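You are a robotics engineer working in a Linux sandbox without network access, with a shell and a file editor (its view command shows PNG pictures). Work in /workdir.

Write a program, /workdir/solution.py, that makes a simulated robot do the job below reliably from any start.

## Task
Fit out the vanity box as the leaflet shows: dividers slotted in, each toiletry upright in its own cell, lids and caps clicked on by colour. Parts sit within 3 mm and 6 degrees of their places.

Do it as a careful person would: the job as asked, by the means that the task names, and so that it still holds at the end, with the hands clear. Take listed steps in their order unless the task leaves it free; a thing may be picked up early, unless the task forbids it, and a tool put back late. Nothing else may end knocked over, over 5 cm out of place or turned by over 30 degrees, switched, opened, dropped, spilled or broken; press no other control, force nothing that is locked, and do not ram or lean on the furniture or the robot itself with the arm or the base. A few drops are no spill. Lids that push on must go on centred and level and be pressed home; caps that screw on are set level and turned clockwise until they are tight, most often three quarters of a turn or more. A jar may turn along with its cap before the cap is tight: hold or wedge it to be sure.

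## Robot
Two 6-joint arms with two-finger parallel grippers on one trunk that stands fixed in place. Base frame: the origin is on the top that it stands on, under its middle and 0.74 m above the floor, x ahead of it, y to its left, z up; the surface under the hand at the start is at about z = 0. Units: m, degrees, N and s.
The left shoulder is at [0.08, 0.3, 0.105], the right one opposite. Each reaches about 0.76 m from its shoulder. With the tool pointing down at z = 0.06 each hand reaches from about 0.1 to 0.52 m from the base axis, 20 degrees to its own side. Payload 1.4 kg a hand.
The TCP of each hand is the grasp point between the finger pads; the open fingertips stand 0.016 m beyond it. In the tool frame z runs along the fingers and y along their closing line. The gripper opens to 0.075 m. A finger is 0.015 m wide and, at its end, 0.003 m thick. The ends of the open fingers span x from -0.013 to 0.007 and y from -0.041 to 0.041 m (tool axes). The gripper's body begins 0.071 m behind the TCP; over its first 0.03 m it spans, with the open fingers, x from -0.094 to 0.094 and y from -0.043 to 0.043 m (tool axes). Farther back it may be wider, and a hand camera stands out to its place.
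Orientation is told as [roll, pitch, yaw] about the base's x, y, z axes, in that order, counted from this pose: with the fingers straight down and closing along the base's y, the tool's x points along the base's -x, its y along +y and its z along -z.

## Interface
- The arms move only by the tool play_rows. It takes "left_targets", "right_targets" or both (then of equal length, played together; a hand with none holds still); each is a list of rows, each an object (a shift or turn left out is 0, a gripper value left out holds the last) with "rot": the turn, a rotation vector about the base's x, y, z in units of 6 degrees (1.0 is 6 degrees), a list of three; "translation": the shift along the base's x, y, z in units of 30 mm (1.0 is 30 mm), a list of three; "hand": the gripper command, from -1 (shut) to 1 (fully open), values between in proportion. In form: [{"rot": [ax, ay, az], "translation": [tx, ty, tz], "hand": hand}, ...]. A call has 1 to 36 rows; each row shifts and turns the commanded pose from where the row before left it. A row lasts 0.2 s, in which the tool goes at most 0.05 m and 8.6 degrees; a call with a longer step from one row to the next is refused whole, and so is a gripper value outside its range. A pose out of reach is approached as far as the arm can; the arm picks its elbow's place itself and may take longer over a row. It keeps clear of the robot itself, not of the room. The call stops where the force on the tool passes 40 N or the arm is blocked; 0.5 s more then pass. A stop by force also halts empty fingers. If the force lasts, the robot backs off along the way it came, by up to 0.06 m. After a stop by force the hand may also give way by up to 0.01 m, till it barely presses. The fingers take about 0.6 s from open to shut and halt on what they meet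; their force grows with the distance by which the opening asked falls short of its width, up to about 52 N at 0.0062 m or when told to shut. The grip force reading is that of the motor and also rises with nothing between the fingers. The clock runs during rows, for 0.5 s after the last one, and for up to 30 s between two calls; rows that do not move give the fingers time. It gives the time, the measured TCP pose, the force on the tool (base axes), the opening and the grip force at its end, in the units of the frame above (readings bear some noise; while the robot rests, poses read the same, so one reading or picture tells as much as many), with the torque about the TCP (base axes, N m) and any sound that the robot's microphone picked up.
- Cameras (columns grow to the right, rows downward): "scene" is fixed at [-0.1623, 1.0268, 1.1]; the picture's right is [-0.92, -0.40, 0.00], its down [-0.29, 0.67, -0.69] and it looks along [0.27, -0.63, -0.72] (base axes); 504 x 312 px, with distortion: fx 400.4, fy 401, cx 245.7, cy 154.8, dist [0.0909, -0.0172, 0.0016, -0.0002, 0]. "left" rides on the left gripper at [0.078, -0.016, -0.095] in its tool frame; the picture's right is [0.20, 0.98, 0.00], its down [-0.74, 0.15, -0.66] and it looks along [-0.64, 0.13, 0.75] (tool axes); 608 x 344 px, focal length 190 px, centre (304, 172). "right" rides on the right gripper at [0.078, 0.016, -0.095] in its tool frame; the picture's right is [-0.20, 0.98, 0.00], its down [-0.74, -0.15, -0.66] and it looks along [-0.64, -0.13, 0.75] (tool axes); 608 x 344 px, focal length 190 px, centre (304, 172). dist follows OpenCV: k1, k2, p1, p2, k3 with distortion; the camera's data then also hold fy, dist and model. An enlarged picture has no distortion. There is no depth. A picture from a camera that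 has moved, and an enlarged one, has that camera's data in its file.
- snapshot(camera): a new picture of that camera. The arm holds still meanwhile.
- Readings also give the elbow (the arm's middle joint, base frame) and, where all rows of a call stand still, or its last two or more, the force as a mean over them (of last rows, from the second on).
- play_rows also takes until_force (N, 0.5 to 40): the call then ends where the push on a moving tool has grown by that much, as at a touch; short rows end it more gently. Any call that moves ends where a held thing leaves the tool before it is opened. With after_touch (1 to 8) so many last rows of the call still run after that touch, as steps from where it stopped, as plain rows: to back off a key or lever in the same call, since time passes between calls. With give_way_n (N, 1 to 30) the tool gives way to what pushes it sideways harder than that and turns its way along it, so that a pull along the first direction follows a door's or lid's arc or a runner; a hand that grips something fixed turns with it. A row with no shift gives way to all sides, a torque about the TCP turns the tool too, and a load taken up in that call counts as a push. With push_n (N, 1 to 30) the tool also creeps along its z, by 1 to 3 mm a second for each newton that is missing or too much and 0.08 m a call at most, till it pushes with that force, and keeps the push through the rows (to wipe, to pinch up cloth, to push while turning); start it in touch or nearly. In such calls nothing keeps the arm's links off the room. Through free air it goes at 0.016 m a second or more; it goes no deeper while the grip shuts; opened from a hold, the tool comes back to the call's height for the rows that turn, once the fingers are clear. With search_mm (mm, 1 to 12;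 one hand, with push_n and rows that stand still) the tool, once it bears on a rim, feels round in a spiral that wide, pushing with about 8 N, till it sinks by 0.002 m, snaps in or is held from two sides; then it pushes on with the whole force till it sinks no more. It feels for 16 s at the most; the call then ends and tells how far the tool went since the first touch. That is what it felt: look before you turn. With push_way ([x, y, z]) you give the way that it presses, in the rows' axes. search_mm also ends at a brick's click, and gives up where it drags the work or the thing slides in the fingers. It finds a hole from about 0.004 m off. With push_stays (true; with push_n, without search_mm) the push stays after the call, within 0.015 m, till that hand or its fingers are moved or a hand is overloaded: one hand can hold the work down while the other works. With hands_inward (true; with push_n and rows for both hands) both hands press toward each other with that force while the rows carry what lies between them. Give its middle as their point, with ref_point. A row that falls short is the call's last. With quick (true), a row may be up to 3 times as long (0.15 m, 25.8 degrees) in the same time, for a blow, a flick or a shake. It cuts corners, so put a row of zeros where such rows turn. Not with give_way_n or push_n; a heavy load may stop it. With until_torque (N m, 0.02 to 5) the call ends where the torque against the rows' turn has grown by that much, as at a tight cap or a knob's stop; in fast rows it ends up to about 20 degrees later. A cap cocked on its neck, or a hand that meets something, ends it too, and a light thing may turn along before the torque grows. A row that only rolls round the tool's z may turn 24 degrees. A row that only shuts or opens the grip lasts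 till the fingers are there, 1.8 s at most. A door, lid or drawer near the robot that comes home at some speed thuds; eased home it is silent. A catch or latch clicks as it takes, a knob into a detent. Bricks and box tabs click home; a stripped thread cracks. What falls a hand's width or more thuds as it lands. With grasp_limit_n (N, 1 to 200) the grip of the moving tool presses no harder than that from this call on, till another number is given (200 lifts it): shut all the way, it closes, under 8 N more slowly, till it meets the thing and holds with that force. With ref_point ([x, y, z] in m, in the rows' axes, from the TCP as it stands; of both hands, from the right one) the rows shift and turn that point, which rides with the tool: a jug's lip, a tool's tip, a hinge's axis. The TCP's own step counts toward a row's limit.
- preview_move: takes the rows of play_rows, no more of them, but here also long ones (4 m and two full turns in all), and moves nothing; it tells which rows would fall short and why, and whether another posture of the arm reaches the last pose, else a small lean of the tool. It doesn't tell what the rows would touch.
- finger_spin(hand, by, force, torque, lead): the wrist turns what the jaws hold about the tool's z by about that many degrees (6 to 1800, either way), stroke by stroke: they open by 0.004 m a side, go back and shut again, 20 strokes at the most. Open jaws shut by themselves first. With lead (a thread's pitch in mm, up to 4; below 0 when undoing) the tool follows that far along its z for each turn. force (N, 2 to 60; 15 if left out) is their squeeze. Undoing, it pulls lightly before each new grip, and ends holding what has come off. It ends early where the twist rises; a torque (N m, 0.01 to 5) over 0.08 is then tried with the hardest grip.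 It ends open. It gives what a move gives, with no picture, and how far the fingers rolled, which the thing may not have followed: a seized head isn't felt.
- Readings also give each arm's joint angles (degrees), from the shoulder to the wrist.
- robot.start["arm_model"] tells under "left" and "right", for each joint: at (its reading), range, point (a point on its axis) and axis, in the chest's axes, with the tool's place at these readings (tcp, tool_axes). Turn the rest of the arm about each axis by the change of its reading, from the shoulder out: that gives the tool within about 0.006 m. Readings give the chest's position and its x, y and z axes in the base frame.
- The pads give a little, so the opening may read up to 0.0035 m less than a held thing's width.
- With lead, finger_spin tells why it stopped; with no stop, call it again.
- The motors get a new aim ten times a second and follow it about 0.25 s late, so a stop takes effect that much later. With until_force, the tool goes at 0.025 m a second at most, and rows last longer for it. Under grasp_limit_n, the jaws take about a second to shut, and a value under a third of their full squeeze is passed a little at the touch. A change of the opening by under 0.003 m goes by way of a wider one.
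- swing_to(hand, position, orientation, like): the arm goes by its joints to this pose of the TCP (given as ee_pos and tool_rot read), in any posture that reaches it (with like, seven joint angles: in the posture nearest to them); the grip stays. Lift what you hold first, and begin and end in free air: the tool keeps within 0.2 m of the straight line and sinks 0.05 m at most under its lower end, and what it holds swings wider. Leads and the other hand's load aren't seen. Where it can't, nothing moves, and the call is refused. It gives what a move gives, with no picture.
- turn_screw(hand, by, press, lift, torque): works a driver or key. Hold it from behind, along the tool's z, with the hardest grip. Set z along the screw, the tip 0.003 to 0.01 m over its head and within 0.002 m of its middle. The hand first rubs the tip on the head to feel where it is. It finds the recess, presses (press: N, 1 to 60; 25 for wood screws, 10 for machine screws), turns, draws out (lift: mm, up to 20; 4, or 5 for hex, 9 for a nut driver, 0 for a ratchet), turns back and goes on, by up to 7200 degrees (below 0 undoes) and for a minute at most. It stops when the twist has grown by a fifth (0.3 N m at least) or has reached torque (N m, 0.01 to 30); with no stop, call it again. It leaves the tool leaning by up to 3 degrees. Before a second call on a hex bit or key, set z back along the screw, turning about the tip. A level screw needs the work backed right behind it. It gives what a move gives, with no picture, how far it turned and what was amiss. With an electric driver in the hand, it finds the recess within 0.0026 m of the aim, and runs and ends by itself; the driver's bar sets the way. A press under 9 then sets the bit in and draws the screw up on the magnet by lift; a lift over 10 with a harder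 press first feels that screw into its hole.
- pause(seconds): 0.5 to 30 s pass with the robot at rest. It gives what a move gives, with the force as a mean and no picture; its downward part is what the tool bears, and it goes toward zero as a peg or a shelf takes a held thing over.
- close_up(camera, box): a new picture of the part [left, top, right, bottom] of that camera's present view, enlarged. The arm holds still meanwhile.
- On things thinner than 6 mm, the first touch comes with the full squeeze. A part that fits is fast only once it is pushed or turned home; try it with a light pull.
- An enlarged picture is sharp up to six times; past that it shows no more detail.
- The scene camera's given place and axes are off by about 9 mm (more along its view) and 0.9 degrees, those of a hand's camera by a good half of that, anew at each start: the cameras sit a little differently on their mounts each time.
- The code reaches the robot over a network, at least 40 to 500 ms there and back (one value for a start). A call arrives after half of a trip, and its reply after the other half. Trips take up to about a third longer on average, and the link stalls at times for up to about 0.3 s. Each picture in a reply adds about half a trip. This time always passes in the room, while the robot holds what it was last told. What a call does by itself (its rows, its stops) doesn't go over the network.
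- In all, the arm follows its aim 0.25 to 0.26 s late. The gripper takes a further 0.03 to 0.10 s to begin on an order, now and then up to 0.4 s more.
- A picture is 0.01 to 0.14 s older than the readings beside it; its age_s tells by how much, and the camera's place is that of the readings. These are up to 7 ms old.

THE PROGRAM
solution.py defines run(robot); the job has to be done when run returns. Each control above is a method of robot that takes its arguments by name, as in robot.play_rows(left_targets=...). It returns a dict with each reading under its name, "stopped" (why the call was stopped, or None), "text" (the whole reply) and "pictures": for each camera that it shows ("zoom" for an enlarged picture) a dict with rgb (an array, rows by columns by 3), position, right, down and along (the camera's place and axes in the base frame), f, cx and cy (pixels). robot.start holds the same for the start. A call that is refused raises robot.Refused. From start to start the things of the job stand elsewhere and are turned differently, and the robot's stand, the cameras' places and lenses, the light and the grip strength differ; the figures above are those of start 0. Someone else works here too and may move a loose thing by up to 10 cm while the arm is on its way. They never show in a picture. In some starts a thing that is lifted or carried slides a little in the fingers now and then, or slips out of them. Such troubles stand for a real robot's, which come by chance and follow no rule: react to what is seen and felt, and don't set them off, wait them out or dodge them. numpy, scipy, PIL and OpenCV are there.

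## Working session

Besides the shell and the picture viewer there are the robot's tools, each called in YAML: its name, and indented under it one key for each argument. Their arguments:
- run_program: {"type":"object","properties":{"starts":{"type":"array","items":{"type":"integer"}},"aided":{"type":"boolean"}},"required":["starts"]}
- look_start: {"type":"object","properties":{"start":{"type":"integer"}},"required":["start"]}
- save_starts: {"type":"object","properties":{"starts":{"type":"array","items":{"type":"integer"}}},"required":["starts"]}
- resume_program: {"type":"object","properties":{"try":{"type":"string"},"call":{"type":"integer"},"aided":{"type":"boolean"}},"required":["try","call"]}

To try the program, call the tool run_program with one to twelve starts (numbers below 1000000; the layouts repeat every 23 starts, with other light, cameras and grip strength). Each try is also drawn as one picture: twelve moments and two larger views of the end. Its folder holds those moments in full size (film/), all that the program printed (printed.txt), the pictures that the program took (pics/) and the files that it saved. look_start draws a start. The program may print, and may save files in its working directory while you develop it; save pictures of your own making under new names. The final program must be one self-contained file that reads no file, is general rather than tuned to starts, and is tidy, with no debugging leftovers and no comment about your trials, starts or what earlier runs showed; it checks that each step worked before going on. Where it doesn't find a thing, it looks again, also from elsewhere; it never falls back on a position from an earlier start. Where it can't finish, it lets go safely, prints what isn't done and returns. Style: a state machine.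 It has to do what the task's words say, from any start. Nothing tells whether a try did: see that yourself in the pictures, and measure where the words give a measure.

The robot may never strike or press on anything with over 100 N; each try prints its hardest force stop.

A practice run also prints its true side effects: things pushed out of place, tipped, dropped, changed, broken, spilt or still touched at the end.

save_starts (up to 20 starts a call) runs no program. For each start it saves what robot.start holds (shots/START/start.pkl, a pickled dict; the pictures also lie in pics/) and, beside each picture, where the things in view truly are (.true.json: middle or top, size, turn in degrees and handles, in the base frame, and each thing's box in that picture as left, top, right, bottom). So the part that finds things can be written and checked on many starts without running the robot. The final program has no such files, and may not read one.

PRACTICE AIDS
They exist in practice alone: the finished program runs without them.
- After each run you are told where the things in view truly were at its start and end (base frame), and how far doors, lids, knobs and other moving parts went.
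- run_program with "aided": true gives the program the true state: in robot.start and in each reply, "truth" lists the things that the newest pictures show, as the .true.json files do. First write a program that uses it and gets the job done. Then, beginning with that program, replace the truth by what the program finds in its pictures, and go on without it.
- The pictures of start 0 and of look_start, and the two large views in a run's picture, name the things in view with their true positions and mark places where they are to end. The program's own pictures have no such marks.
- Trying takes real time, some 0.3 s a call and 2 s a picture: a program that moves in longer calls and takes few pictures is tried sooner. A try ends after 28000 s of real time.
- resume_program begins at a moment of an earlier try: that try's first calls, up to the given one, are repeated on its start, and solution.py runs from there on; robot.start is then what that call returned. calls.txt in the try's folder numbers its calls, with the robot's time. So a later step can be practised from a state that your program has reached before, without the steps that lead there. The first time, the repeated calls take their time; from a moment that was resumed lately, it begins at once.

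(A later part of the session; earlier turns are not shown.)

```bash
cd /workdir; cat src/a_geometry.py src/d_shapes.py src/f_kinematics.py
```

```text
"""Fits out the vanity box: dividers, toiletries, caps and lids, in the leaflet's order.

Known shapes are fitted to the edges in the hand cameras' pictures, grasps and paths are planned
against those shapes, and a state machine (at the end of the file) takes each part to its place
and checks it there.
"""
import itertools
from functools import cached_property, lru_cache

import cv2
import numpy as np
from scipy.linalg import block_diag
from scipy.optimize import least_squares
from scipy.spatial import ConvexHull
from scipy.spatial.distance import cdist
from scipy.spatial.transform import Rotation

MM = 0.001
DEG = np.pi / 180
EX, EY, EZ = np.eye(3)
SIDES = {"left": 1, "right": -1}


# ---------------------------------------------------------------- poses (4 x 4 matrices)

def unit(v):
    v = np.asarray(v, float)
    return v / np.maximum(np.linalg.norm(v, axis=-1, keepdims=True), 1e-12)


def norm(v):
    return np.linalg.norm(v, axis=-1)


def rot(w):
    """The rotation matrix of a rotation vector."""
    return cv2.Rodrigues(np.asarray(w, float).reshape(3))[0]


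def rotvec(R):
    return Rotation.from_matrix(R[..., :3, :3]).as_rotvec()


def spin(axis, angles):
    """Rotation matrices about the x, y or z axis (0, 1, 2)."""
    i, j = (axis + 1) % 3, (axis + 2) % 3
    R = np.zeros(np.shape(angles) + (3, 3))
    R[..., axis, axis] = 1
    R[..., i, i] = R[..., j, j] = np.cos(angles)
    R[..., j, i] = np.sin(angles)
    R[..., i, j] = -R[..., j, i]
    return R


def pose(p=(0, 0, 0), R=np.eye(3)):
    """A pose, or an array of poses, from places and rotation matrices."""
    T = np.zeros(np.broadcast_shapes(np.shape(p)[:-1], np.shape(R)[:-2]) + (4, 4))
    T[..., :3, :3], T[..., :3, 3], T[..., 3, 3] = R, p, 1
    return T


def inv(T):
    return pose(-T[:3, :3].T @ T[:3, 3], T[:3, :3].T)


def apply(T, points):
    """The points as carried by a pose, or by each of an array of poses."""
    place = T[..., :3, 3] if np.ndim(points) == 1 else T[..., None, :3, 3]
    return np.asarray(points) @ np.swapaxes(T[..., :3, :3], -1, -2) + place


def shifted(T, shift):
    return pose(T[..., :3, 3] + shift, T[..., :3, :3])


def turned(T, w, about):
    """T turned by the rotation vector w about a point."""
    R = rot(w)
    return pose(about + R @ (T[:3, 3] - about), R @ T[:3, :3])


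def nudged(T, twist):
    """T shifted by twist[:3] and turned about its own origin by twist[3:]."""
    return pose(T[:3, 3] + twist[:3], rot(twist[3:]) @ T[:3, :3])


def twist_to(A, B):
    """The twist that nudges A to B."""
    return np.concatenate([B[..., :3, 3] - A[..., :3, 3], rotvec(B @ np.swapaxes(pose(R=A[..., :3, :3]), -1, -2))], -1)


def turn_between(a, b):
    """The shortest rotation vector from direction a to direction b."""
    axis = np.cross(a, b)
    if norm(axis) < 1e-9:
        axis = np.cross(a, [0.3, 0.8, 0.5])
    return unit(axis) * angle_between(a, b)


def angle_between(a, b):
    return np.arccos(np.clip(np.sum(unit(a) * unit(b), axis=-1), -1, 1))


def heading(v):
    return np.arctan2(v[1], v[0])


def flat_pose(x, y, yaw=0.0, z=0.0):
    return pose((x, y, z), rot(yaw * EZ))


def wrap(angle, period=2 * np.pi):
    return (angle + period / 2) % period - period / 2


# ---------------------------------------------------------------- the box and its parts (mm; origin in the middle of the foot)

FLOOR, RIM = 9.0, 46.0
COLUMN, ROW = 63.0, 57.0


def box_shape():
    inner, wall, pitch, slot = (92, 83), (96, 87), (COLUMN, ROW), 7.7
    solids = [cuboid((-wall[0], wall[0]), (-wall[1], wall[1]), (0, FLOOR - 0.1), "wood"),
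              cuboid((-inner[0], inner[0]), (-inner[1], inner[1]), (1, FLOOR), "felt")]
    for s in (-1, 1):
        solids.append(cuboid((s * wall[0], s * 104), (-95, 95), (0, RIM), "wood"))
        solids.append(cuboid((-wall[0], wall[0]), (s * wall[1], s * 95), (0, RIM), "wood"))
        for axis in (0, 1):
            end, a, b = wall[1 - axis], (pitch[1 - axis] - slot) / 2, (pitch[1 - axis] + slot) / 2
            for span in ((-end, -b), (-a, a), (b, end)):
                ranges = [(s * inner[axis], s * wall[axis]), span]
                solids.append(cuboid(ranges[axis], ranges[1 - axis], (FLOOR - 0.1, RIM), "wood"))
    return Blocks(solids)


def divider_shape(length, pitch, notches_up):
    notched, whole = ((17, 34), (0, 17)) if notches_up else ((0, 17), (17, 34))
    end, a, b = length / 2, pitch / 2 - 3, pitch / 2 + 3
    return Blocks([cuboid((-end, end), (-2.5, 2.5), whole, "ply")]
                  + [cuboid(span, (-2.5, 2.5), notched, "ply") for span in ((-end, -b), (-a, a), (b, end))])


def turned_shape(*bands):
    """A Lathe from its outline, foot first, as (radius, height, paint from there on); both ends are bevelled."""
    (foot, _, paint), (top, height, top_paint) = bands[0], bands[-1]
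    return Lathe([(0, 0, paint), (foot - 1.5, 0, paint), (foot, 1.5, paint), *bands[1:-1],
                  (top, height - 1.3, bands[-2][2]), (top - 1.3, height, top_paint), (0, height, None)])


def bottle_shape(paint, height, collar, neck):
    shoulder, neck_foot = height - 24, height - 11
    return turned_shape((21.5, 0, paint), (21.5, 0.38 * shoulder, "label"), (21.5, 0.94 * shoulder, paint),
                        (21.5, shoulder, paint), (collar, neck_foot, paint), (neck, neck_foot, "white"),
                        (neck, height, "white"))


def pot_shape(paint, filling, radius):
    return Lathe([(0, 0, paint), (radius - 1.5, 0, paint), (radius, 1.5, paint), (radius, 12, "label"),
                  (radius, 43.5, paint), (radius, 46.5, paint), (radius - 3.6, 46.5, paint), (radius - 3.6, 53.7, paint),
                  (radius - 4.9, 55, paint), (radius - 6, 55, filling), (0, 55, None)])


def cover_shape(paint, radius, height, bore, depth):
    return Lathe([(0, depth, paint), (bore, depth, paint), (bore, 0, paint), (radius, 0, paint),
                  (radius, height - 1.5, paint), (radius - 1.5, height, paint), (0, height, None)])


class Part(Thing):
    """A thing that goes into the box.

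    kind is "divider", "round", "carton" or "cover"; home is its pose in the box's frame, or for a cover in that of
    its host; band is the range of heights (mm) at which the fingers can hold it.
    """

    def __init__(self, name, kind, shape, paint, home, band, host=None):
        super().__init__(name, shape, None, paint)
        self.kind, self.home, self.band, self.host = kind, home, band, host
        self.round = isinstance(shape, Lathe)
        self.size = shape.bounds[1] - shape.bounds[0]
        self.cover, self.placed, self.attempts = None, False, 0
        if host:
            host.cover = self
        rolls = (0, 90) if kind == "carton" else (0,)
        self.rests = [UPRIGHT] + [(tilt, play, roll) for roll in rolls for tilt, play in ((90, 0), (45, 35))]
        self.rests += [(180, 0, 0)] * (kind != "carton") + [(160, 15, 0)] * (kind == "cover")


def leaflet_parts():
    """The parts in the leaflet's order. The box's front is at its -y; columns and rows count from the middle cell."""
    def cell(column, row, yaw=0):
        return flat_pose(column * COLUMN * MM, row * ROW * MM, yaw * DEG, FLOOR * MM)

    def cover(name, host, shape, seat):
        return Part(name, "cover", shape, host.paint, pose(seat * MM * EZ), (0, shape.bounds[1][2] / MM), host)

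    def carton(name, paint, height, column):
        shape = Blocks([cuboid((-25, 25), (-21.5, 21.5), (0, height), paint)])
        return Part(name, "carton", shape, paint, cell(column, 0), (10, height))

    long, short = divider_shape(191, COLUMN, True), divider_shape(173, ROW, False)
    dividers = [Part("long divider", "divider", long, "ply", cell(0, s / 2), (14, 34)) for s in (1, -1)]
    dividers += [Part("short divider", "divider", short, "ply", cell(s / 2, 0, 90), (14, 34)) for s in (-1, 1)]
    rose = Part("rose water bottle", "round", bottle_shape("pink", 84, 12, 8), "pink", cell(-1, 1), (15, 60))
    oil = Part("hair oil bottle", "round", bottle_shape("green", 94, 13, 9.5), "green", cell(0, 1), (15, 70))
    talc = Part("talc tin", "round", turned_shape((22.5, 0, "yellow"), (22.5, 86, "yellow"), (16.3, 94, "yellow"),
                                                  (14, 94, "steel"), (14, 102, "steel")), "yellow", cell(1, 1), (20, 86))
    caps = [cover("hair oil cap", oil, cover_shape("green", 13.3, 19, 10.5, 13), 83),
            cover("rose water cap", rose, cover_shape("pink", 11.8, 19, 9, 13), 73)]
    tub = Part("cotton bud tub", "round", turned_shape((22, 0, "white"), (22, 69.5, "white"), (23, 69.5, "white"),
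                                                       (23, 79, "white")), "white", cell(-1, 0), (15, 68))
    cartons = [carton("sandal soap carton", "orange", 66, 0), carton("henna carton", "purple", 76, 1)]
    pots, lids = [], []
    for column, name, paint, filling, radius in ((-1, "cold cream", "blue", "snow", 23.5), (0, "balm", "red", "balm", 21.5),
                                                 (1, "face clay", "black", "clay", 22.5)):
        pots.append(Part(name + " pot", "round", pot_shape(paint, filling, radius), paint, cell(column, -1), (12, 46.5)))
        pots[-1].cues = [paint, filling]
        lids.append(cover(name + " lid", pots[-1], cover_shape(paint, radius, 13, radius - 3, 9), 46.5))
    return dividers + [rose, oil, talc] + caps + [tub] + cartons + pots + lids


# ---------------------------------------------------------------- what else stands on the table (mm)

BOARD_TOP = 8.0
RACK_SLOTS = (-130, -80, -30, 20)


def board_shape(with_rails):
    rails = [cuboid((x + s * 3, x + s * 7), (-90, 90), (BOARD_TOP, 18), "any") for x in RACK_SLOTS for s in (-1, 1)]
    return Blocks([cuboid((-160, 160), (-135, 135), (0, BOARD_TOP), "board")] + rails * with_rails)


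def leaflet_shape():
    """A sheet that leans back on a prop."""
    def prism(outline, half_width, paint):
        return np.array([(x, y, z) for x, z in outline for y in (-half_width, half_width)]) * MM, paint

    return Blocks([prism(((0, 7), (149, 264), (152, 262), (3, 5)), 210, "paper"),
                   prism(((2, 0), (150, 258), (200, 0)), 195, "any")])


def slab(name, x, y, z):
    return Thing(name, Blocks([cuboid(x, y, z, "any")]), np.eye(4))


def post(x, y, radius, height):
    return Thing("stand", Lathe([(0, 0, "any"), (radius, 0, "any"), (radius, height, "any"), (0, height, None)]), flat_pose(x, y))


# ---------------------------------------------------------------- the robot's own shape (mm, in the tool's frame)

# A finger, level by level: z, its far and near edge in x, its inner and outer face in y from the pad.
FINGER_LEVELS = np.array([(16, -4.1, 7, 0, 2.6), (3, -15, 7.4, 0, 4.7), (-12, -27.2, 7.5, 0.6, 7.2),
                          (-35, -47.6, 8.4, 1.9, 15.8), (-50, -71.3, 6.3, 4.1, 24.4), (-61, -94, 5.6, 3, 26.2)])
FINGERS = {s: Blocks([(np.array([(x, s * y, z) for z, far, near, *ys in pair for x in (far, near) for y in ys]) * MM, "black")
                      for pair in zip(FINGER_LEVELS, FINGER_LEVELS[1:])]) for s in (-1, 1)}
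SLIDES = {s: Blocks([cuboid((-44, 7), (s * 26, -s * 42), (-68, -59), "any")]) for s in (-1, 1)}
PALM = Blocks([cuboid((-85, 9), (-44, 44), (-83, -62), "any"), cuboid((-72, -14), (-30, 30), (-190, -83), "any")])
WIDEST = 0.075


def hand_things(side, T, width):
    """The fingers, then the rest of the hand that its own camera sees."""
    jaws = {s: T @ pose(s * width / 2 * EY) for s in (-1, 1)}
    return ([Thing("finger", FINGERS[s], jaws[s]) for s in (-1, 1)]
            + [Thing("slide", SLIDES[SIDES[side]], jaws[SIDES[side]]), Thing("palm", PALM, T)])


@lru_cache(maxsize=None)
def hand_balls(side, width_mm):
    """Centres and radii of balls that cover the hand; on the fingers they are mere points."""
    balls = []
    for z in (16, 12, 8, 4, 0, -4, -8, -12, -17, -22, -28, -35, -42, -50, -56, -61, -68):
        far, near, inner, outer = (np.interp(-z, -FINGER_LEVELS[:, 0], FINGER_LEVELS[:, k]) for k in range(1, 5))
        section = [(x, outer) for x in np.linspace(far, near, int((near - far) / (6 - z / 8)) + 2)]
        section += [(x, inner) for x in np.linspace(far, near, 3)]
        balls += [(x, s * (width_mm / 2 + y), z, 0) for x, y in section for s in (-1, 1)]
    balls += [(x, y, -70, 14) for x in np.linspace(-76, -4, 5) for y in np.linspace(-32, 32, 5)]
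    balls += [(-44, 0, z, 32) for z in (-105, -135, -165)]
    balls += [(x, -SIDES[side] * 9, -116, 12) for x in (0, 20, 40, 60)] + [(86, -SIDES[side] * 18, -104, 20)]
    balls = np.array(balls) * MM
    return balls[:, :3], balls[:, 3]
# ---------------------------------------------------------------- the arms' kinematics (radians)

UPPER_ARM, FOREARM, ELBOW_KINK, WRIST_LINK = 0.264, 0.2522, 13.76 * DEG, 0.074
TCP_FROM_WRIST = np.array([0.044, 0.0, 0.1653])
JOINT_LOW = np.array([-148, -88, 2, -88, 2, -118]) * DEG
JOINT_HIGH = np.array([173, 118, 175, 88, 178, 118]) * DEG
DOWN = np.diag([-1.0, 1.0, -1.0])


def shoulder_axis(side):
    return np.array([0.06, 0.3 * SIDES[side], 0.105])


def chain(side, q):
    """For joint angles (..., 6): a point on each joint's axis, the axes, and the tool's pose."""
    s, q = SIDES[side], np.asarray(q, float)
    base = spin(2, -s * q[..., 0])
    upper, fore = base @ spin(1, q[..., 1]), base @ spin(1, q[..., 1] + q[..., 2] - ELBOW_KINK)
    link = base @ spin(1, q[..., 1:4].sum(-1))
    R = link @ spin(0, -s * (q[..., 4] - np.pi / 2)) @ spin(2, -s * q[..., 5])
    root = shoulder_axis(side) + 0 * base[..., 0]
    shoulder = root + 0.02 * base[..., 0]
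    elbow = shoulder + UPPER_ARM * upper[..., 2]
    knuckle = elbow + FOREARM * fore[..., 2]
    wrist = knuckle + WRIST_LINK * link[..., 2]
    T = pose(wrist + R @ TCP_FROM_WRIST, R)
    axes = [-s * base[..., 2], base[..., 1], base[..., 1], base[..., 1], -s * link[..., 0], -s * R[..., 2]]
    return np.stack([root, shoulder, elbow, knuckle, wrist, wrist], -2), np.stack(axes, -2), T


def forward(side, q):
    return chain(side, q)[2]


def inverse(side, T):
    """Joint angles for tool poses (..., 4, 4); NaN where the arm is too short."""
    s, R = SIDES[side], T[..., :3, :3]
    wrist = T[..., :3, 3] - R @ TCP_FROM_WRIST - shoulder_axis(side)
    bearing = np.arctan2(wrist[..., 1], wrist[..., 0])
    local = spin(2, -bearing) @ R
    pitch = np.arctan2(local[..., 0, 2], local[..., 2, 2]) % (2 * np.pi)
    roll = -np.arcsin(np.clip(local[..., 1, 2], -1, 1))
    rest = spin(0, -roll) @ spin(1, -pitch) @ local
    u = np.hypot(wrist[..., 0], wrist[..., 1]) - 0.02 - WRIST_LINK * np.sin(pitch)
    v = wrist[..., 2] - WRIST_LINK * np.cos(pitch)
    cos = (u * u + v * v - UPPER_ARM ** 2 - FOREARM ** 2) / (2 * UPPER_ARM * FOREARM)
    bend = np.arccos(np.where(np.abs(cos) <= 1, cos, np.nan))
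    lift = np.arctan2(u, v) - np.arctan2(FOREARM * np.sin(bend), UPPER_ARM + FOREARM * np.cos(bend))
    return np.stack([-s * bearing, lift, bend + ELBOW_KINK, pitch - lift - bend - ELBOW_KINK,
                     np.pi / 2 - s * roll, -s * np.arctan2(rest[..., 1, 0], rest[..., 0, 0])], -1)


def joint_room(q):
    """How far the joints are from their ends, the elbow from straight and the wrist from the first axis.

    It is an angle, below zero where there is no such posture.
    """
    bend = q[..., 2] - ELBOW_KINK
    out = UPPER_ARM * np.sin(q[..., 1]) + FOREARM * np.sin(q[..., 1] + bend) + WRIST_LINK * np.sin(q[..., 1:4].sum(-1))
    ends = np.minimum(q - JOINT_LOW, JOINT_HIGH - q).min(-1)
    return np.nan_to_num(np.min([ends, bend - 12 * DEG, (out - 0.03) / 0.25], 0), nan=-1.0)


def jacobian(side, q):
    """The tool's twist for a turn of each joint."""
    points, axes, T = chain(side, q)
    return np.c_[np.cross(axes, T[:3, 3] - points), axes].T


def weight_torques(side, q):
    """Roughly what the arm's own weight asks of each joint, in N m."""
    points, axes, T = chain(side, q)
    masses = [(1, 1.5, (points[..., 1, :] + points[..., 2, :]) / 2), (2, 1.0, (points[..., 2, :] + points[..., 3, :]) / 2),
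              (3, 0.8, points[..., 4, :]), (5, 0.75, T[..., :3, 3] + T[..., :3, :3] @ [-0.04, 0, -0.09])]
    torque = np.zeros(np.shape(q))
    for last, mass, at in masses:
        lever = np.cross(at[..., None, :] - points, -9.81 * mass * EZ)
        torque[..., :last + 1] += np.sum(lever * axes, -1)[..., :last + 1]
    return torque


def tool_pose(p, yaw, tilt=0.0, roll=0.0):
    """The tool pointing down, leant by tilt toward the heading yaw; its camera is on the side it leans away from."""
    return pose(p, rot(yaw * EZ) @ rot(-tilt * EY) @ rot(roll * EX) @ DOWN)




LINK_RADII = np.array([42] + [36] * 5 + [42, 36] + [30] * 4 + [38, 36, 34, 34]) * MM


def link_balls(side, q):
    """Centres (..., 16, 3) of balls of LINK_RADII that cover the arm from the shoulder to the wrist."""
    points, axes, _ = chain(side, q)
    shoulder, elbow, knuckle, wrist = (points[..., k, :] for k in (1, 2, 3, 4))
    bend = elbow + 0.06 * unit(np.cross(knuckle - elbow, axes[..., 2, :]))
    outward = SIDES[side] * axes[..., 4, :]
    balls = [shoulder + (elbow - shoulder) * k / 6 for k in range(7)] + [bend + (knuckle - bend) * k / 5 for k in range(6)]
    return np.stack(balls + [wrist, wrist + 0.04 * outward, wrist + 0.07 * outward], -2)
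```

```bash
cd /workdir; cat src/g_arm.py src/m_rig.py
```

```text
# ---------------------------------------------------------------- the arms

class Trouble(Exception):
    """A step did not go as planned."""


class Link:
    """The connection to the robot: its arms, its latest readings, the clicks heard, and the pose each hand was last told."""

    def __init__(self, robot):
        self.robot, self.reading, self.clicks = robot, dict(robot.start), 0
        self.aims = {side: self.measured(side) for side in SIDES}
        self.arms = [Arm(self, side) for side in SIDES]

    def measured(self, side):
        R = Rotation.from_euler("xyz", self.reading[side + "_tool_rot"], degrees=True).as_matrix()
        return pose(self.reading[side + "_ee_pos"], R @ DOWN)

    def call(self, control, **arguments):
        reply = getattr(self.robot, control)(**arguments)
        self.reading.update(reply)
        self.clicks += "click" in reply["text"]
        if reply["stopped"] or "now the measured one" in reply["text"]:
            self.aims = {side: self.measured(side) for side in SIDES}
        return reply


def camera_pose(picture):
    axes = np.array([picture["right"], picture["down"], picture["along"]]).T
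    return pose(picture["position"], Rotation.from_matrix(axes).as_matrix())


FRICTION = np.array([0.28, 0.62, 0.58, 0.53, 0.46, 0.4]) * DEG
PRESLIDE = 0.1 * DEG

# What calibration finds for an arm: the joints' offsets, their give per N m, and the twists of its foot and camera.
OFFSET, GIVE, FOOT, MOUNT = (slice(k, k + 6) for k in range(0, 24, 6))
USUAL_ERRORS = np.r_[np.zeros(6), np.array([0, 0.05, 0.2, 0.3, 1, 0]) * DEG, np.zeros(12)]
ERROR_SPREAD = np.r_[[2.5 * DEG] * 6, np.array([0.01, 0.06, 0.12, 0.3, 0.7, 0.01]) * DEG,
                     [6 * MM] * 3, 0.8 * DEG, 0.8 * DEG, 0.01 * DEG, [5 * MM] * 3, [0.5 * DEG] * 3]


class Arm:
    """One arm. Postures are true joint angles; the motors' readings differ from them by the calibrated errors."""

    def __init__(self, link, side):
        self.link, self.side = link, side
        picture = link.reading["pictures"][side]
        self.given_mount = inv(link.measured(side)) @ camera_pose(picture)
        self.focal, self.centre = picture["f"], np.array([picture["cx"], picture["cy"]]) - 0.5
        self.size = np.array(picture["rgb"].shape[1::-1])
        self.errors, self.white = USUAL_ERRORS.copy(), np.full(3, 140.0)
        self.held, self.hold = None, None

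    # -- where it is

    def slack(self, motors, errors):
        return errors[OFFSET] + errors[GIVE] * weight_torques(self.side, motors)

    def foot(self, errors):
        stand = pose(shoulder_axis(self.side))
        return nudged(stand, errors[FOOT]) @ inv(stand)

    def camera_for(self, motors, errors):
        hand = self.foot(errors) @ forward(self.side, motors + self.slack(motors, errors))
        return hand @ nudged(self.given_mount, errors[MOUNT])

    @property
    def base(self):
        return self.foot(self.errors)

    @property
    def mount(self):
        return nudged(self.given_mount, self.errors[MOUNT])

    @property
    def motors(self):
        return inverse(self.side, self.link.measured(self.side))

    @property
    def posture(self):
        return self.posture_at(self.motors)

    @property
    def hand(self):
        return self.hand_at(self.posture)

    @property
    def width(self):
        return self.link.reading[self.side + "_width"]

    def posture_at(self, motors):
        return motors + self.slack(motors, self.errors)

    def hand_at(self, q):
        return self.base @ forward(self.side, q)

    def posture_for(self, T):
        return inverse(self.side, inv(self.base) @ T)

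    def motors_for(self, q):
        return q - self.slack(q - self.slack(q, self.errors), self.errors)

    def room(self, q):
        return joint_room(self.motors_for(q))

    def limbs(self, q):
        return Thing("arm", Balls(apply(self.base, link_balls(self.side, q)), LINK_RADII), np.eye(4))

    def body(self, q, width):
        """The arm as an obstacle."""
        centres, radii = hand_balls(self.side, round(width / MM))
        hand = Thing("hand", Balls(centres[radii > 0], radii[radii > 0]), self.hand_at(q))
        return [self.limbs(q), hand] + hand_things(self.side, hand.T, width)[:2]

    # -- moving

    def send(self, aims, opening=None, **options):
        """Plays poses, as the motors see them, and returns why the robot stopped (None if it did not)."""
        for first in range(0, len(aims), 36):
            batch = np.array(aims[first:first + 36])
            steps = twist_to(np.array([self.link.aims[self.side], *batch[:-1]]), batch)
            rows = [{"translation": (step[:3] / 0.03).tolist(), "rot": (step[3:] / (6 * DEG)).tolist()} for step in steps]
            if opening is not None:
                rows[0]["hand"] = float(np.clip(2 * opening / WIDEST - 1, -1, 1))
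            self.link.aims[self.side] = batch[-1]
            stopped = self.link.call("play_rows", **{self.side + "_targets": rows}, **options)["stopped"]
            if self.held:
                self.held.T = self.hand @ self.hold
            if stopped:
                return stopped
        return None

    @property
    def lead(self):
        """How far each joint's aim is ahead of it."""
        return inverse(self.side, self.link.aims[self.side]) - self.motors

    def led(self, postures, insist=False):
        """Aims that draw the joints through the postures against their friction."""
        aims, at, lead = [], self.motors, self.lead
        for motors in self.motors_for(np.array(postures)):
            way = np.sign(motors - at)
            needed = way * np.maximum(FRICTION, way * lead if insist else 0)
            lead = needed + (lead - needed) * np.exp(-np.abs(motors - at) / PRESLIDE)
            aims.append(np.clip(motors + lead, JOINT_LOW, JOINT_HIGH))
            at = motors
        return list(forward(self.side, np.array(aims)))

    def paced(self, postures, speeds):
        """One posture a row along a path; speeds are the shares of full speed between its postures."""
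        postures = np.array(postures)
        steps = twist_to(forward(self.side, postures[:-1]), forward(self.side, postures[1:]))
        rows = np.max([norm(steps[:, :3]) / 0.04, norm(steps[:, 3:]) / (6.5 * DEG),
                       np.abs(np.diff(postures, axis=0)).max(1) / (8 * DEG)], 0) / speeds
        marks = np.r_[0, np.cumsum(rows + 1e-9)]
        pace = np.r_[0.4, 0.75, np.ones(max(0, int(np.ceil(marks[-1] - 2.2)))), 0.7, 0.35] if marks[-1] > 1 else np.ones(1)
        times = np.cumsum(pace) / pace.sum() * marks[-1]
        return np.array([np.interp(times, marks, joint) for joint in postures.T]).T

    def follow(self, postures, speeds=1.0, **options):
        """Goes along a path that begins where the arm is, and returns why the robot stopped, if it did."""
        aims = self.led(self.paced([self.posture, *postures], speeds))
        return self.send(aims + aims[-1:], **options)

    def line_to(self, T):
        """Postures along the straight line to a pose."""
        start = self.hand
        twist = twist_to(start, T)
        count = int(max(norm(twist[:3]) / (8 * MM), norm(twist[3:]) / (3 * DEG))) + 1
        postures = self.posture_for(np.array([nudged(start, twist * k / count) for k in range(1, count + 1)]))
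        if self.room(postures).min() < -0.5 * DEG:
            raise Trouble("a pose is out of reach")
        return postures

    def glide(self, T, speed=0.4, **options):
        """Moves straight to a pose through free air."""
        stopped = self.follow(self.line_to(T), speed, **options)
        if stopped:
            raise Trouble(stopped)

    def miss(self, T, points):
        """How far the worst of some points, given in the tool's frame, is from where the pose T would put it."""
        return norm(apply(self.hand, points) - apply(T, points)).max()

    def settle(self, T, points, tolerance=0.5 * MM, tries=7):
        """Works the joints toward a pose nearby until the points are within the tolerance."""
        for _ in range(tries):
            if self.miss(T, points) < tolerance:
                return
            if self.miss(T, points) > 10 * MM:
                self.glide(T)
            else:
                stopped = self.send(self.led(self.line_to(T)[-1:], insist=True))
                if stopped:
                    raise Trouble(stopped)

    def swing_up(self):
        """Lifts the hand a little by its joints, after which its aim is known."""
        T = forward(self.side, rise(self, self.motors, 0.02)[-1])
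        angles = Rotation.from_matrix(T[:3, :3] @ DOWN).as_euler("xyz", degrees=True)
        self.link.call("swing_to", hand=self.side, position=T[:3, 3].tolist(), orientation=angles.tolist())
        self.link.aims[self.side] = T

    def open_to(self, width, **options):
        self.send([self.link.aims[self.side]], opening=width, **options)

    # -- seeing

    def look(self, points=None):
        """A picture from the hand's camera, enlarged round the points if there are any."""
        T, box = self.hand @ self.mount, None
        if points is not None:
            uv = np.clip(project(apply(inv(T), points), self.focal, self.centre), 0, self.size)
            half = min(0.5, max(0.1, ((np.ptp(uv, axis=0) / 2 + 12) / self.size).max())) * self.size
            middle = np.clip((uv.min(0) + uv.max(0)) / 2, half, self.size - half)
            if half[0] < 0.45 * self.size[0]:
                box = [int(x) for x in np.r_[middle - half, middle + half]]
        if box:
            picture = self.link.call("close_up", camera=self.side, box=box)["pictures"]["zoom"]
        else:
            picture = self.link.call("snapshot", camera=self.side)["pictures"][self.side]
        return Shot(picture, self)


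class Shot(View):
    """A view from a hand, with the readings at which it was taken."""

    def __init__(self, picture, arm):
        super().__init__(picture["rgb"], picture["f"], (picture["cx"] - 0.5, picture["cy"] - 0.5), None, arm.white)
        self.arm, self.stance = arm, {each: (each.motors, each.width) for each in arm.link.arms}
        self.place()

    def place(self):
        """Works out where the camera and the robot were, by the present calibration."""
        self.robot = []
        for arm, (motors, width) in self.stance.items():
            q = arm.posture_at(motors)
            if arm is self.arm:
                self.T, self.riders = arm.hand_at(q) @ arm.mount, hand_things(arm.side, inv(arm.mount), width)
            self.robot += [arm.limbs(q)] if arm is self.arm else arm.body(q, width)


# ---------------------------------------------------------------- the two arms in the room

REST = np.array([0, -42, 112, 75, 90, 0]) * DEG
TIPS = np.array([(0, -20, 12), (0, 20, 12), (0, 0, -15)]) * MM


def nearest_turn(part, T, like):
    """The pose T, turned about the part's own axis in a way that changes nothing, to come closest to another pose."""
    R = T[:3, :3].T @ like[:3, :3]
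    angle = np.arctan2(R[1, 0] - R[0, 1], R[0, 0] + R[1, 1])
    return T @ flat_pose(0, 0, angle if part.round else np.pi * np.round(angle / np.pi))


def around(thing, margin):
    """Points that frame a thing with some room to spare."""
    return np.vstack([thing.corners + margin * way for way in np.r_[np.eye(3), -np.eye(3)]])


class Rig:
    """Moves the arms clear of each other and of the room, and takes the pictures."""

    def __init__(self, robot, room, rng):
        self.link, self.room, self.rng = Link(robot), room, rng
        self.arms = self.link.arms

    def other(self, arm):
        return self.arms[1 - self.arms.index(arm)]

    def other_body(self, arm):
        other = self.other(arm)
        return other.body(other.posture, other.width)

    def obstacles(self, arm):
        return self.room.obstacles(arm.held, arm.held and arm.held.cover) + self.other_body(arm)

    def go(self, arm, q, opening=None):
        width = arm.width if opening is None else max(arm.width, opening)
        stopped = arm.follow(*plan_path(arm, q, self.obstacles(arm), width, self.rng), opening=opening)
        if stopped:
            raise Trouble(stopped)

    def park(self, arm):
        if np.abs(arm.posture - REST).max() > 6 * DEG:
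            self.go(arm, REST)

    def go_somewhere(self, arm, choose):
        """Goes to a posture that choose gives, asking for another while there is no way to it."""
        for tries_left in range(3, -1, -1):
            choice = choose()
            try:
                self.go(arm, choice[0])
                return choice
            except Trouble:
                if not tries_left:
                    raise

    def viewpoint(self, arm, points, **wishes):
        return viewpoint(arm, points, self.obstacles(arm), self.room.things() + self.other_body(arm), self.rng, **wishes)

    def look_at(self, points, arm=None, zoom=True, **wishes):
        """A picture of the points, from the given arm or else the one that can see them better."""
        if arm is None:
            arm = min(self.arms, key=lambda each: self.viewpoint(each, points, **wishes)[1])
            self.park(self.other(arm))
        self.go_somewhere(arm, lambda: self.viewpoint(arm, points, **wishes))
        return arm.look(points if zoom else None)

    def scan(self, arm, cells, need, count):
        """Wide pictures of the cells that most need to be seen; need shrinks as they are."""
        arm.open_to(4 * MM)
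        for _ in range(count):
            hiders = self.room.things() + self.other_body(arm)
            _, shown = self.go_somewhere(arm, lambda: lookout(arm, cells, need, self.obstacles(arm), hiders, self.rng))
            need *= 1 - 0.7 * shown
            yield arm.look()

    def hover(self, arm, hand, height, width):
        """Goes to the lowest place with room to spare, at least so high over a pose of the hand."""
        self.park(self.other(arm))
        postures = rise(arm, arm.posture_for(hand), height + 0.06, way_out(hand))
        postures = postures[min(int(np.ceil(height / 0.01)), len(postures) - 1):]
        room = np.minimum(room_for(arm, postures, self.obstacles(arm), width), 12 * MM)
        self.go(arm, postures[room.argmax()], None if arm.held else width)

    def descend(self, arm, hand, down_to=0.0):
        """Comes straight down from a hover toward a pose of the hand, and stops so far short of it."""
        way = way_out(hand)
        height = (arm.hand - hand)[:3, 3] @ way - down_to
        q = arm.posture_for(shifted(hand, down_to * way))
        if arm.room(q) < -0.5 * DEG:
            raise Trouble("a pose is out of reach")
        stopped = arm.follow(rise(arm, q, height, way)[::-1], 0.3)
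        if stopped:
            raise Trouble(stopped)

    def withdraw(self, arm, height):
        stopped = arm.follow(rise(arm, arm.posture, max(height, 0.01) + 0.005, way_out(arm.hand)), 0.35)
        if stopped:
            raise Trouble(stopped)

    def opening_for(self, arm, hand, width, *without):
        """How wide the fingers may open round a part at a pose of the hand."""
        others = self.room.obstacles(*without, *self.room.boards)
        openings = np.minimum(width + 2 * np.r_[PLAY, 4 * MM, 6 * MM, 9 * MM], WIDEST)
        room = [min(hand_gap(arm, hand[None], each, others)[0], (each - width) / 2) for each in openings]
        return openings[np.argmax(room)]

    def watch_box(self, arm):
        """A picture of the box from where the hand is; the box and what is in it are put where they show from here."""
        shot = arm.look(self.room.box.corners)
        camera = shot.T
        if arm.held:
            shot.riders = shot.riders + [arm.held.at(inv(camera) @ arm.held.T)]
        if not self.room.register(shot, arm.held):
            raise Trouble("the box is not where it was")
        self.room.move_box(camera @ inv(shot.T) @ self.room.box.T, arm.held)
        shot.place()
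        return shot

    def watch_held(self, arm, shots, error):
        """Finds how the held part sits in the fingers, if it is up to so many mm off from where it was thought to."""
        part = arm.held
        firm = firmness((error, 0.4, error), (0.7, 2 * error, 0.7), arm.hand)
        lever = np.eye(6)
        lever[:3, 3:] = np.cross(np.eye(3), apply(arm.hand, PAD * EZ) - part.T[:3, 3]).T
        fit = Fit(shots, self.room.things(), {part: lever.T @ firm @ lever}, (), stages_for(shots[0], part, error))
        say("held", f"{fit.share[part]:.2f}/{fit.length[part]:.0f}", (twist_to(arm.hold, inv(arm.hand) @ part.T) * U6).round(1))  # dev
        arm.hold = inv(arm.hand) @ part.T
        if fit.share[part] < 0.35:
            raise Trouble("the part does not show in the fingers")
```

```bash
cd /workdir; cat src/n_job.py
```

```text
# ---------------------------------------------------------------- the job, as a state machine

ATTEMPTS = 8


class Job:
    """Each state is a method that does one step, checks it, and returns the next state."""

    def __init__(self, robot):
        self.rng, self.refusal = np.random.default_rng(0), robot.Refused
        self.room = Room(self.rng)
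        self.rig = Rig(robot, self.room, self.rng)
        self.arms, self.calibration = self.rig.arms, Calibration(self.rig.arms, self.room)
        self.shots, self.part, self.leg = [], None, None
        self.surveys, self.troubles = 0, 0

    def run(self, state):
        while state:
            try:
                checkpoint(self, state)  # dev
                state = state()
            except (Trouble, self.refusal) as trouble:
                print(f"{state.__name__}, {self.part.name if self.part else 'the table'}: {trouble}")
                self.troubles += 1
                state = self.recover if self.troubles < 60 else None

    # -- getting to know the arms and the table

    def wake(self):
        for arm in self.arms:
            arm.swing_up()
            self.rig.park(arm)
        return self.calibrate

    def calibrate(self):
        """Each arm looks at the box from several postures, which tells its errors."""
        box = self.room.box
        middle = np.array([(0.33 + x, 0.03 + y, 0) for x in (-0.12, 0.12) for y in (-0.25, 0, 0.25)])
        rim = np.array([(x, y, RIM * MM) for x in (-0.1, 0, 0.1) for y in (-0.09, 0, 0.09)])
        for arm in self.arms:
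            shots, been = [], []
            while len(self.calibration.sightings[arm]) < 6:
                if len(shots) == 14:
                    raise Trouble("the box does not show")
                points = middle if box.T is None else apply(box.T, rim)
                shots.append(self.rig.look_at(points, arm, False, distance=0.27 if shots else 0.38, unlike=been))
                been.append(arm.posture)
                arm.white = table_colour(shots)
                shots[-1].balance(arm.white)
                self.calibration.add_fingers(shots[-1])
                self.calibration.add_box(shots[-1])
            self.shots += shots
            self.rig.park(arm)
        self.room.bound(self.room.back, min(self.room.right, box.T[1, 3] - 0.52))
        return self.survey

    def table_cells(self):
        y = self.room.box.T[1, 3]
        return np.array([(x, y + aside, 0.02) for x in np.arange(0, 0.7, 0.035) for aside in np.arange(-0.6, 0.62, 0.035)
                         if x < 0.5 or abs(aside) > 0.18])

    def survey(self):
        """Looks over the table, again and from elsewhere for as long as something is missing."""
        room, cells = self.room, self.table_cells()
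        need = np.ones(len(cells)) if not self.surveys else self.rng.uniform(0.5, 1, len(cells))
        for arm in self.arms:
            for shot in self.rig.scan(arm, cells, need, 4 if self.surveys else 6):
                self.calibration.add_box(shot)
                self.shots.append(shot)
            self.rig.park(arm)
        self.surveys += 1
        for shot in self.shots:
            shot.place()
            shot.balance(shot.arm.white)
        if room.leaflet.T is None:
            room.top = table_top((-0.2, -1.1), (1.0, 1.1))
            room.find_walls(self.shots)
            room.find_leaflet(self.shots)
        if any(board.T is None for board in room.boards):
            room.find_boards(self.shots)
        if any(thing.T is None for thing in [room.leaflet] + room.boards):
            if self.surveys > 4:
                raise Trouble("the leaflet or a board does not show")
            return self.survey
        room.find_dividers(self.shots)
        for part in sorted(room.parts, key=lambda part: (part.kind == "cover", part.paint == "white", -part.reach)):
            if part.T is None:
                room.find_part(part, self.shots, *room.table)
        say("survey", [p.name for p in room.parts if p.T is None])  # dev
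        if any(part.T is None for part in room.parts) and self.surveys < 4:
            return self.survey
        room.unsure = False
        return self.face

    def face(self):
        """Tells the box's front from its back."""
        for k in range(4):
            if self.room.find_front(self.shots):
                return self.choose
            T = self.room.box.T @ flat_pose(0, 0, k * np.pi)
            wall = apply(T, np.array([(x, -96, z) for x in (-60, 0, 60) for z in (12, 40)]) * MM)
            if T[0, 1] > -0.5:
                self.shots.append(self.rig.look_at(wall, elevation=40, facing=[-T[:3, 1]]))
        raise Trouble("the box's front does not show")

    # -- one part after the other

    def choose(self):
        """The first part in the leaflet's order that is not in its place."""
        for part in self.room.parts:
            if not part.placed and part.attempts < ATTEMPTS and (not part.host or part.host.placed):
                self.part = part
                part.attempts += 1
                return self.seek if part.T is None else self.approach
        self.part = None
        return self.finish

    def approach(self):
        """Plans a carry, goes over the part and looks whether it lies as the plan takes it to."""
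        part, room = self.part, self.room
        for _ in range(3):
            leg = self.leg = plan_leg(part, room, self.arms)
            hand = leg.start @ leg.grip
            say(part.name, leg.arm.side, "final" * leg.final, np.round(leg.note, 1), "lean", round(np.arctan2(leg.grip[0, 2] + leg.grip[1, 2], -leg.grip[2, 2]) / DEG), (leg.grip[:3, 3] / MM).round())  # dev
            self.rig.hover(leg.arm, hand, max(0.045, part.corners[:, 2].max() - hand[2, 3] + 0.035), WIDEST)
            self.seen = room.recognise(part, leg.arm.look(around(part, 12 * MM)))
            if self.seen is None:
                return self.seek
            part.T = self.seen = nearest_turn(part, self.seen, leg.start)
            room.ground(part)
            say("off plan", (twist_to(leg.start, self.seen) * U6).round(1))  # dev
            if norm(part.centre - part.at(leg.start).centre) < 8 * MM and norm(twist_to(leg.start, part.T)[3:]) < 6 * DEG:
                return self.grasp
        raise Trouble("its pose is unclear")

    def grasp(self):
        part, leg, arm = self.part, self.leg, self.leg.arm
        hand = self.seen @ leg.grip
        opening = self.rig.opening_for(arm, part.T @ leg.grip, leg.width, part, part.host, part.cover)
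        arm.open_to(opening)
        if opening - leg.width < 11 * MM:
            entry = part.at(self.seen).corners[:, 2].max() - hand[2, 3] + 0.02
            self.rig.descend(arm, hand, entry)
            arm.settle(shifted(hand, entry * way_out(hand)), TIPS, 1.2 * MM, 3)
        self.rig.descend(arm, hand)
        arm.settle(hand, TIPS, (1.0 if part.kind in ("cover", "divider") else 2.0) * MM, 4)
        say("grasp miss", (twist_to(hand, arm.hand) * U6).round(1), "opening", round(opening / MM))  # dev
        if arm.miss(hand, TIPS) > 6 * MM:
            raise Trouble("the fingers do not get round it")
        arm.open_to(0, grasp_limit_n=25 if part.kind == "carton" else 200)
        say("width", round((arm.width - leg.width) / MM, 1))  # dev
        if not -4.5 * MM < arm.width - leg.width < 3 * MM or arm.width < MM:
            raise Trouble("the grip is amiss")
        arm.held, arm.hold = part, centred(inv(leg.grip), inv(arm.hand) @ self.seen)
        self.rig.withdraw(arm, self.room.lift_for(part, part.T))
        return self.carry

    def carry(self):
        """Takes the part over the end of its leg and looks how it sits in the fingers."""
        part, leg, arm = self.part, self.leg, self.leg.arm
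        self.rig.hover(arm, leg.end @ inv(arm.hold), self.room.lift_for(part, leg.end) + 5 * MM, arm.width)
        if not leg.final:
            self.rig.watch_held(arm, [arm.look(around(part, 8 * MM))], 6)
            return self.set_down
        return {"divider": self.slot_in, "cover": self.press_on}.get(part.kind, self.stand_in)

    def set_down(self):
        """Leaves the part on the table, to be taken anew."""
        arm = self.leg.arm
        hand = self.leg.end @ inv(arm.hold)
        self.rig.descend(arm, hand, 8 * MM)
        for depth in np.arange(-5, 13, 2.5) * MM:
            arm.glide(shifted(hand, -depth * EZ))
            if arm.hand[2, 3] > hand[2, 3] - depth + 2.5 * MM:
                break
        say("set down", round(depth / MM), (twist_to(hand, arm.hand) * U6).round(1))  # dev
        self.let_go()
        self.room.ground(self.part)
        self.part.attempts -= 0.5
        return self.choose

    def let_go(self):
        part, arm = self.part, self.leg.arm
        arm.open_to(self.rig.opening_for(arm, arm.hand, self.leg.width, part, part.host, part.cover))
        arm.held = None
        self.rig.withdraw(arm, max(0.04, part.corners[:, 2].max() - arm.hand[2, 3] + 0.03))

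    def target(self):
        """The hand's pose with the held part in its place."""
        return nearest_turn(self.part, self.room.goal(self.part), self.leg.end) @ inv(self.leg.arm.hold)

    def stand_in(self):
        """Lowers a bottle, tin, tub, carton or pot into its cell."""
        part, arm = self.part, self.leg.arm
        self.rig.watch_box(arm)
        self.rig.watch_held(arm, [arm.look(around(part, 8 * MM))], 6)
        hand, ends = self.target(), apply(arm.hold, np.array([0 * EZ, part.size * EZ]))
        entry = (RIM - FLOOR + 4) * MM
        self.rig.descend(arm, hand, entry)
        arm.settle(shifted(hand, entry * EZ), ends, 1.2 * MM, 4)
        self.rig.watch_box(arm)
        hand = self.target()
        self.rig.descend(arm, hand, entry - 12 * MM)
        if arm.hand[2, 3] > hand[2, 3] + entry - 8 * MM:
            raise Trouble("it does not go into its cell")
        self.rig.descend(arm, hand, 3 * MM)
        arm.settle(shifted(hand, 3 * MM * EZ), ends, 0.7 * MM, 5)
        say("over floor", (twist_to(hand, arm.hand) * U6).round(1))  # dev
        arm.glide(shifted(hand, -MM * EZ))
        say("on floor", (twist_to(hand, arm.hand) * U6).round(1))  # dev
        self.let_go()
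        return self.check

    def slot_in(self):
        """Dips one end of a divider into its slot, pushes it to the slot's back, levels it and presses it down."""
        part, arm, rig = self.part, self.leg.arm, self.rig
        half, depth = part.size[0] / 2, (RIM - FLOOR) * MM
        own = rig.watch_box(arm)
        witness = rig.other(arm)
        points = np.vstack([part.corners, part.at(self.room.goal(part)).corners + 0.04 * EZ])
        witness.open_to(4 * MM)
        side = rig.look_at(points, witness, distance=0.22, elevation=40, facing=[part.T[:3, 1], -part.T[:3, 1]])
        rig.watch_held(arm, [own] + [side] * self.room.register(side), 5)
        goal = self.target() @ arm.hold
        lead = 1 if (goal[:3, 3] + goal[:3, 0] - arm.hand[:3, 3]) @ arm.hand[:3, 0] < 0 else -1
        corner = apply(goal, lead * half * EX)
        ends = apply(arm.hold, np.array([half * EX, -half * EX]))

        def hand_for(up, along, tilt):
            T = turned(goal, lead * tilt * DEG * goal[:3, 1], corner)
            return shifted(T, up * goal[:3, 2] + lead * along * goal[:3, 0]) @ inv(arm.hold)

        def note(what):  # dev
            e = apply(inv(goal), apply(arm.hand, ends[::lead])) - np.array([lead * half * EX, -lead * half * EX])  # dev
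            say(what, (e * [lead, 1, 1] / MM).round(1).ravel())  # dev
            witness.look(points)  # dev

        rig.descend(arm, hand_for(depth + 3 * MM, -2 * MM, 4))
        arm.settle(hand_for(depth + 3 * MM, -2 * MM, 4), ends, 0.7 * MM)
        note("above")  # dev
        arm.glide(hand_for(depth - 6 * MM, -2 * MM, 4), 0.15)
        note("dipped")  # dev
        arm.glide(hand_for(depth - 6 * MM, 2.5 * MM, 4), 0.15)
        arm.settle(hand_for(depth - 6 * MM, 2.5 * MM, 4), ends, 0.7 * MM, 2)
        note("backed")  # dev
        arm.glide(hand_for(depth - 7 * MM, 2.5 * MM, 0), 0.1)
        note("level")  # dev
        arm.glide(hand_for(depth - 15 * MM, 0, 0), 0.15)
        note("half")  # dev
        arm.glide(hand_for(10 * MM, 0, 0), 0.15)
        note("past notch")  # dev
        arm.glide(hand_for(-3 * MM, 0, 0), 0.15)
        note("down")  # dev
        self.let_go()
        return self.check

    def press_on(self):
        """Sets a cap or lid on its neck and presses it home."""
        part, host, arm = self.part, self.part.host, self.leg.arm
        self.rig.watch_box(arm)
        for error, above in ((5, 16 * MM), (2, 14 * MM if part.size[0] < 0.03 else 11 * MM)):
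            shot = arm.look(np.vstack([around(part, 5 * MM), part.at(self.room.goal(part)).corners, apply(host.T, host.size * EZ / 2)]))
            self.rig.watch_held(arm, [shot], error)
            fit = Fit([shot], self.room.things(), {host: firmness((3, 3, 0.5), 0.5)}, (), stages_for(shot, host, 3))
            say("host", f"{fit.share[host]:.2f}", (twist_to(self.room.goal(host), host.T) * U6).round(1))  # dev
            hand, rim = self.target(), apply(arm.hold, np.r_[np.eye(3)[:2], -np.eye(3)[:2]] * part.size[0] / 2)
            self.rig.descend(arm, hand, above)
            arm.settle(shifted(hand, above * EZ), rim, 0.5 * MM)
            say("above", (twist_to(hand, arm.hand) * U6).round(1))  # dev
        clicks = self.rig.link.clicks
        for depth in (-5, 0, 5, 10, 16, 24):
            arm.glide(shifted(hand, -depth * MM * EZ), 0.15)
            say("press", depth, (twist_to(hand, arm.hand) * U6).round(1), self.rig.link.reading[arm.side + "_ft_force"], self.rig.link.clicks - clicks)  # dev
            if self.rig.link.clicks > clicks:
                break
        part.clicked = self.rig.link.clicks > clicks
        arm.glide(hand)
        self.let_go()
        return self.check

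    def check(self):
        """Looks whether the part is in its place."""
        part, arm = self.part, self.leg.arm
        arm.open_to(min(WIDEST, arm.width + 0.03))
        self.rig.watch_box(arm)
        part.T = nearest_turn(part, self.room.goal(part), part.T)
        goal, shot = part.T, arm.look(around(part, 5 * MM))
        fit = Fit([shot], self.room.things(), {part: firmness(3, 2)}, (), stages_for(shot, part, 4))
        say("check", f"{fit.share[part]:.2f}", (twist_to(np.eye(4), inv(goal) @ part.T) * U6).round(1), true_error(self, part))  # dev
        part.placed = True
        return self.choose

    def seek(self):
        """Looks for a part that is not where it was thought to be: close by at first, then all over the table."""
        part, room = self.part, self.room
        last = None if part.T is None else part.centre[:2]
        part.T, room.unsure, shots, been = None, True, [], []
        cells = self.table_cells()
        need = np.ones(len(cells))
        for radius in (0.14, 0.22, None, None)[2 * (last is None):]:
            if radius:
                points = np.array([(*(last + radius * np.array(way)), 0.02) for way in itertools.product((-0.7, 0, 0.7), repeat=2)])
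                for _ in range(3):
                    shots.append(self.rig.look_at(points, zoom=False, distance=0.18 + radius, elevation=60, unlike=been))
                    been.append(shots[-1].arm.posture)
                area = np.maximum(last - radius, room.table[0]), np.minimum(last + radius, room.table[1])
            else:
                for arm in self.arms:
                    self.rig.park(self.rig.other(arm))
                    shots += self.rig.scan(arm, cells, need, 5)
                area = room.table
            room.find_part(part, shots, *area, RIM)
            if part.T is not None:
                break
        room.unsure = False
        if part.T is None:
            part.attempts += 2
        return self.choose

    def recover(self):
        """After any trouble: lets go of what is only half held, and backs off."""
        for arm in self.arms:
            if arm.held:
                say("holding", arm.held.name, arm.width)  # dev
                return None
        if self.leg:
            self.leg.arm.open_to(min(WIDEST, max(self.leg.arm.width, self.leg.width + 2 * PLAY)))
            self.rig.withdraw(self.leg.arm, 0.05)
        return self.choose if self.part else None

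    def finish(self):
        for arm in self.arms:
            self.rig.park(arm)
        missing = [part.name for part in self.room.parts if not part.placed]
        print("Not done: " + ", ".join(missing) if missing else "The vanity box is fitted out.")


def centred(planned, found):
    """How a part sits in the fingers once they have squared it: as planned across the pads, as found along them."""
    twist = twist_to(planned, found)
    pad = apply(inv(planned), PAD * EZ)
    T = turned(planned, twist[4] * EY, PAD * EZ)
    return shifted(T, (apply(found, pad) - PAD * EZ) * [1, 0, 1])


def run(robot):
    job = Job(robot)
    job.run(job.wake)
```

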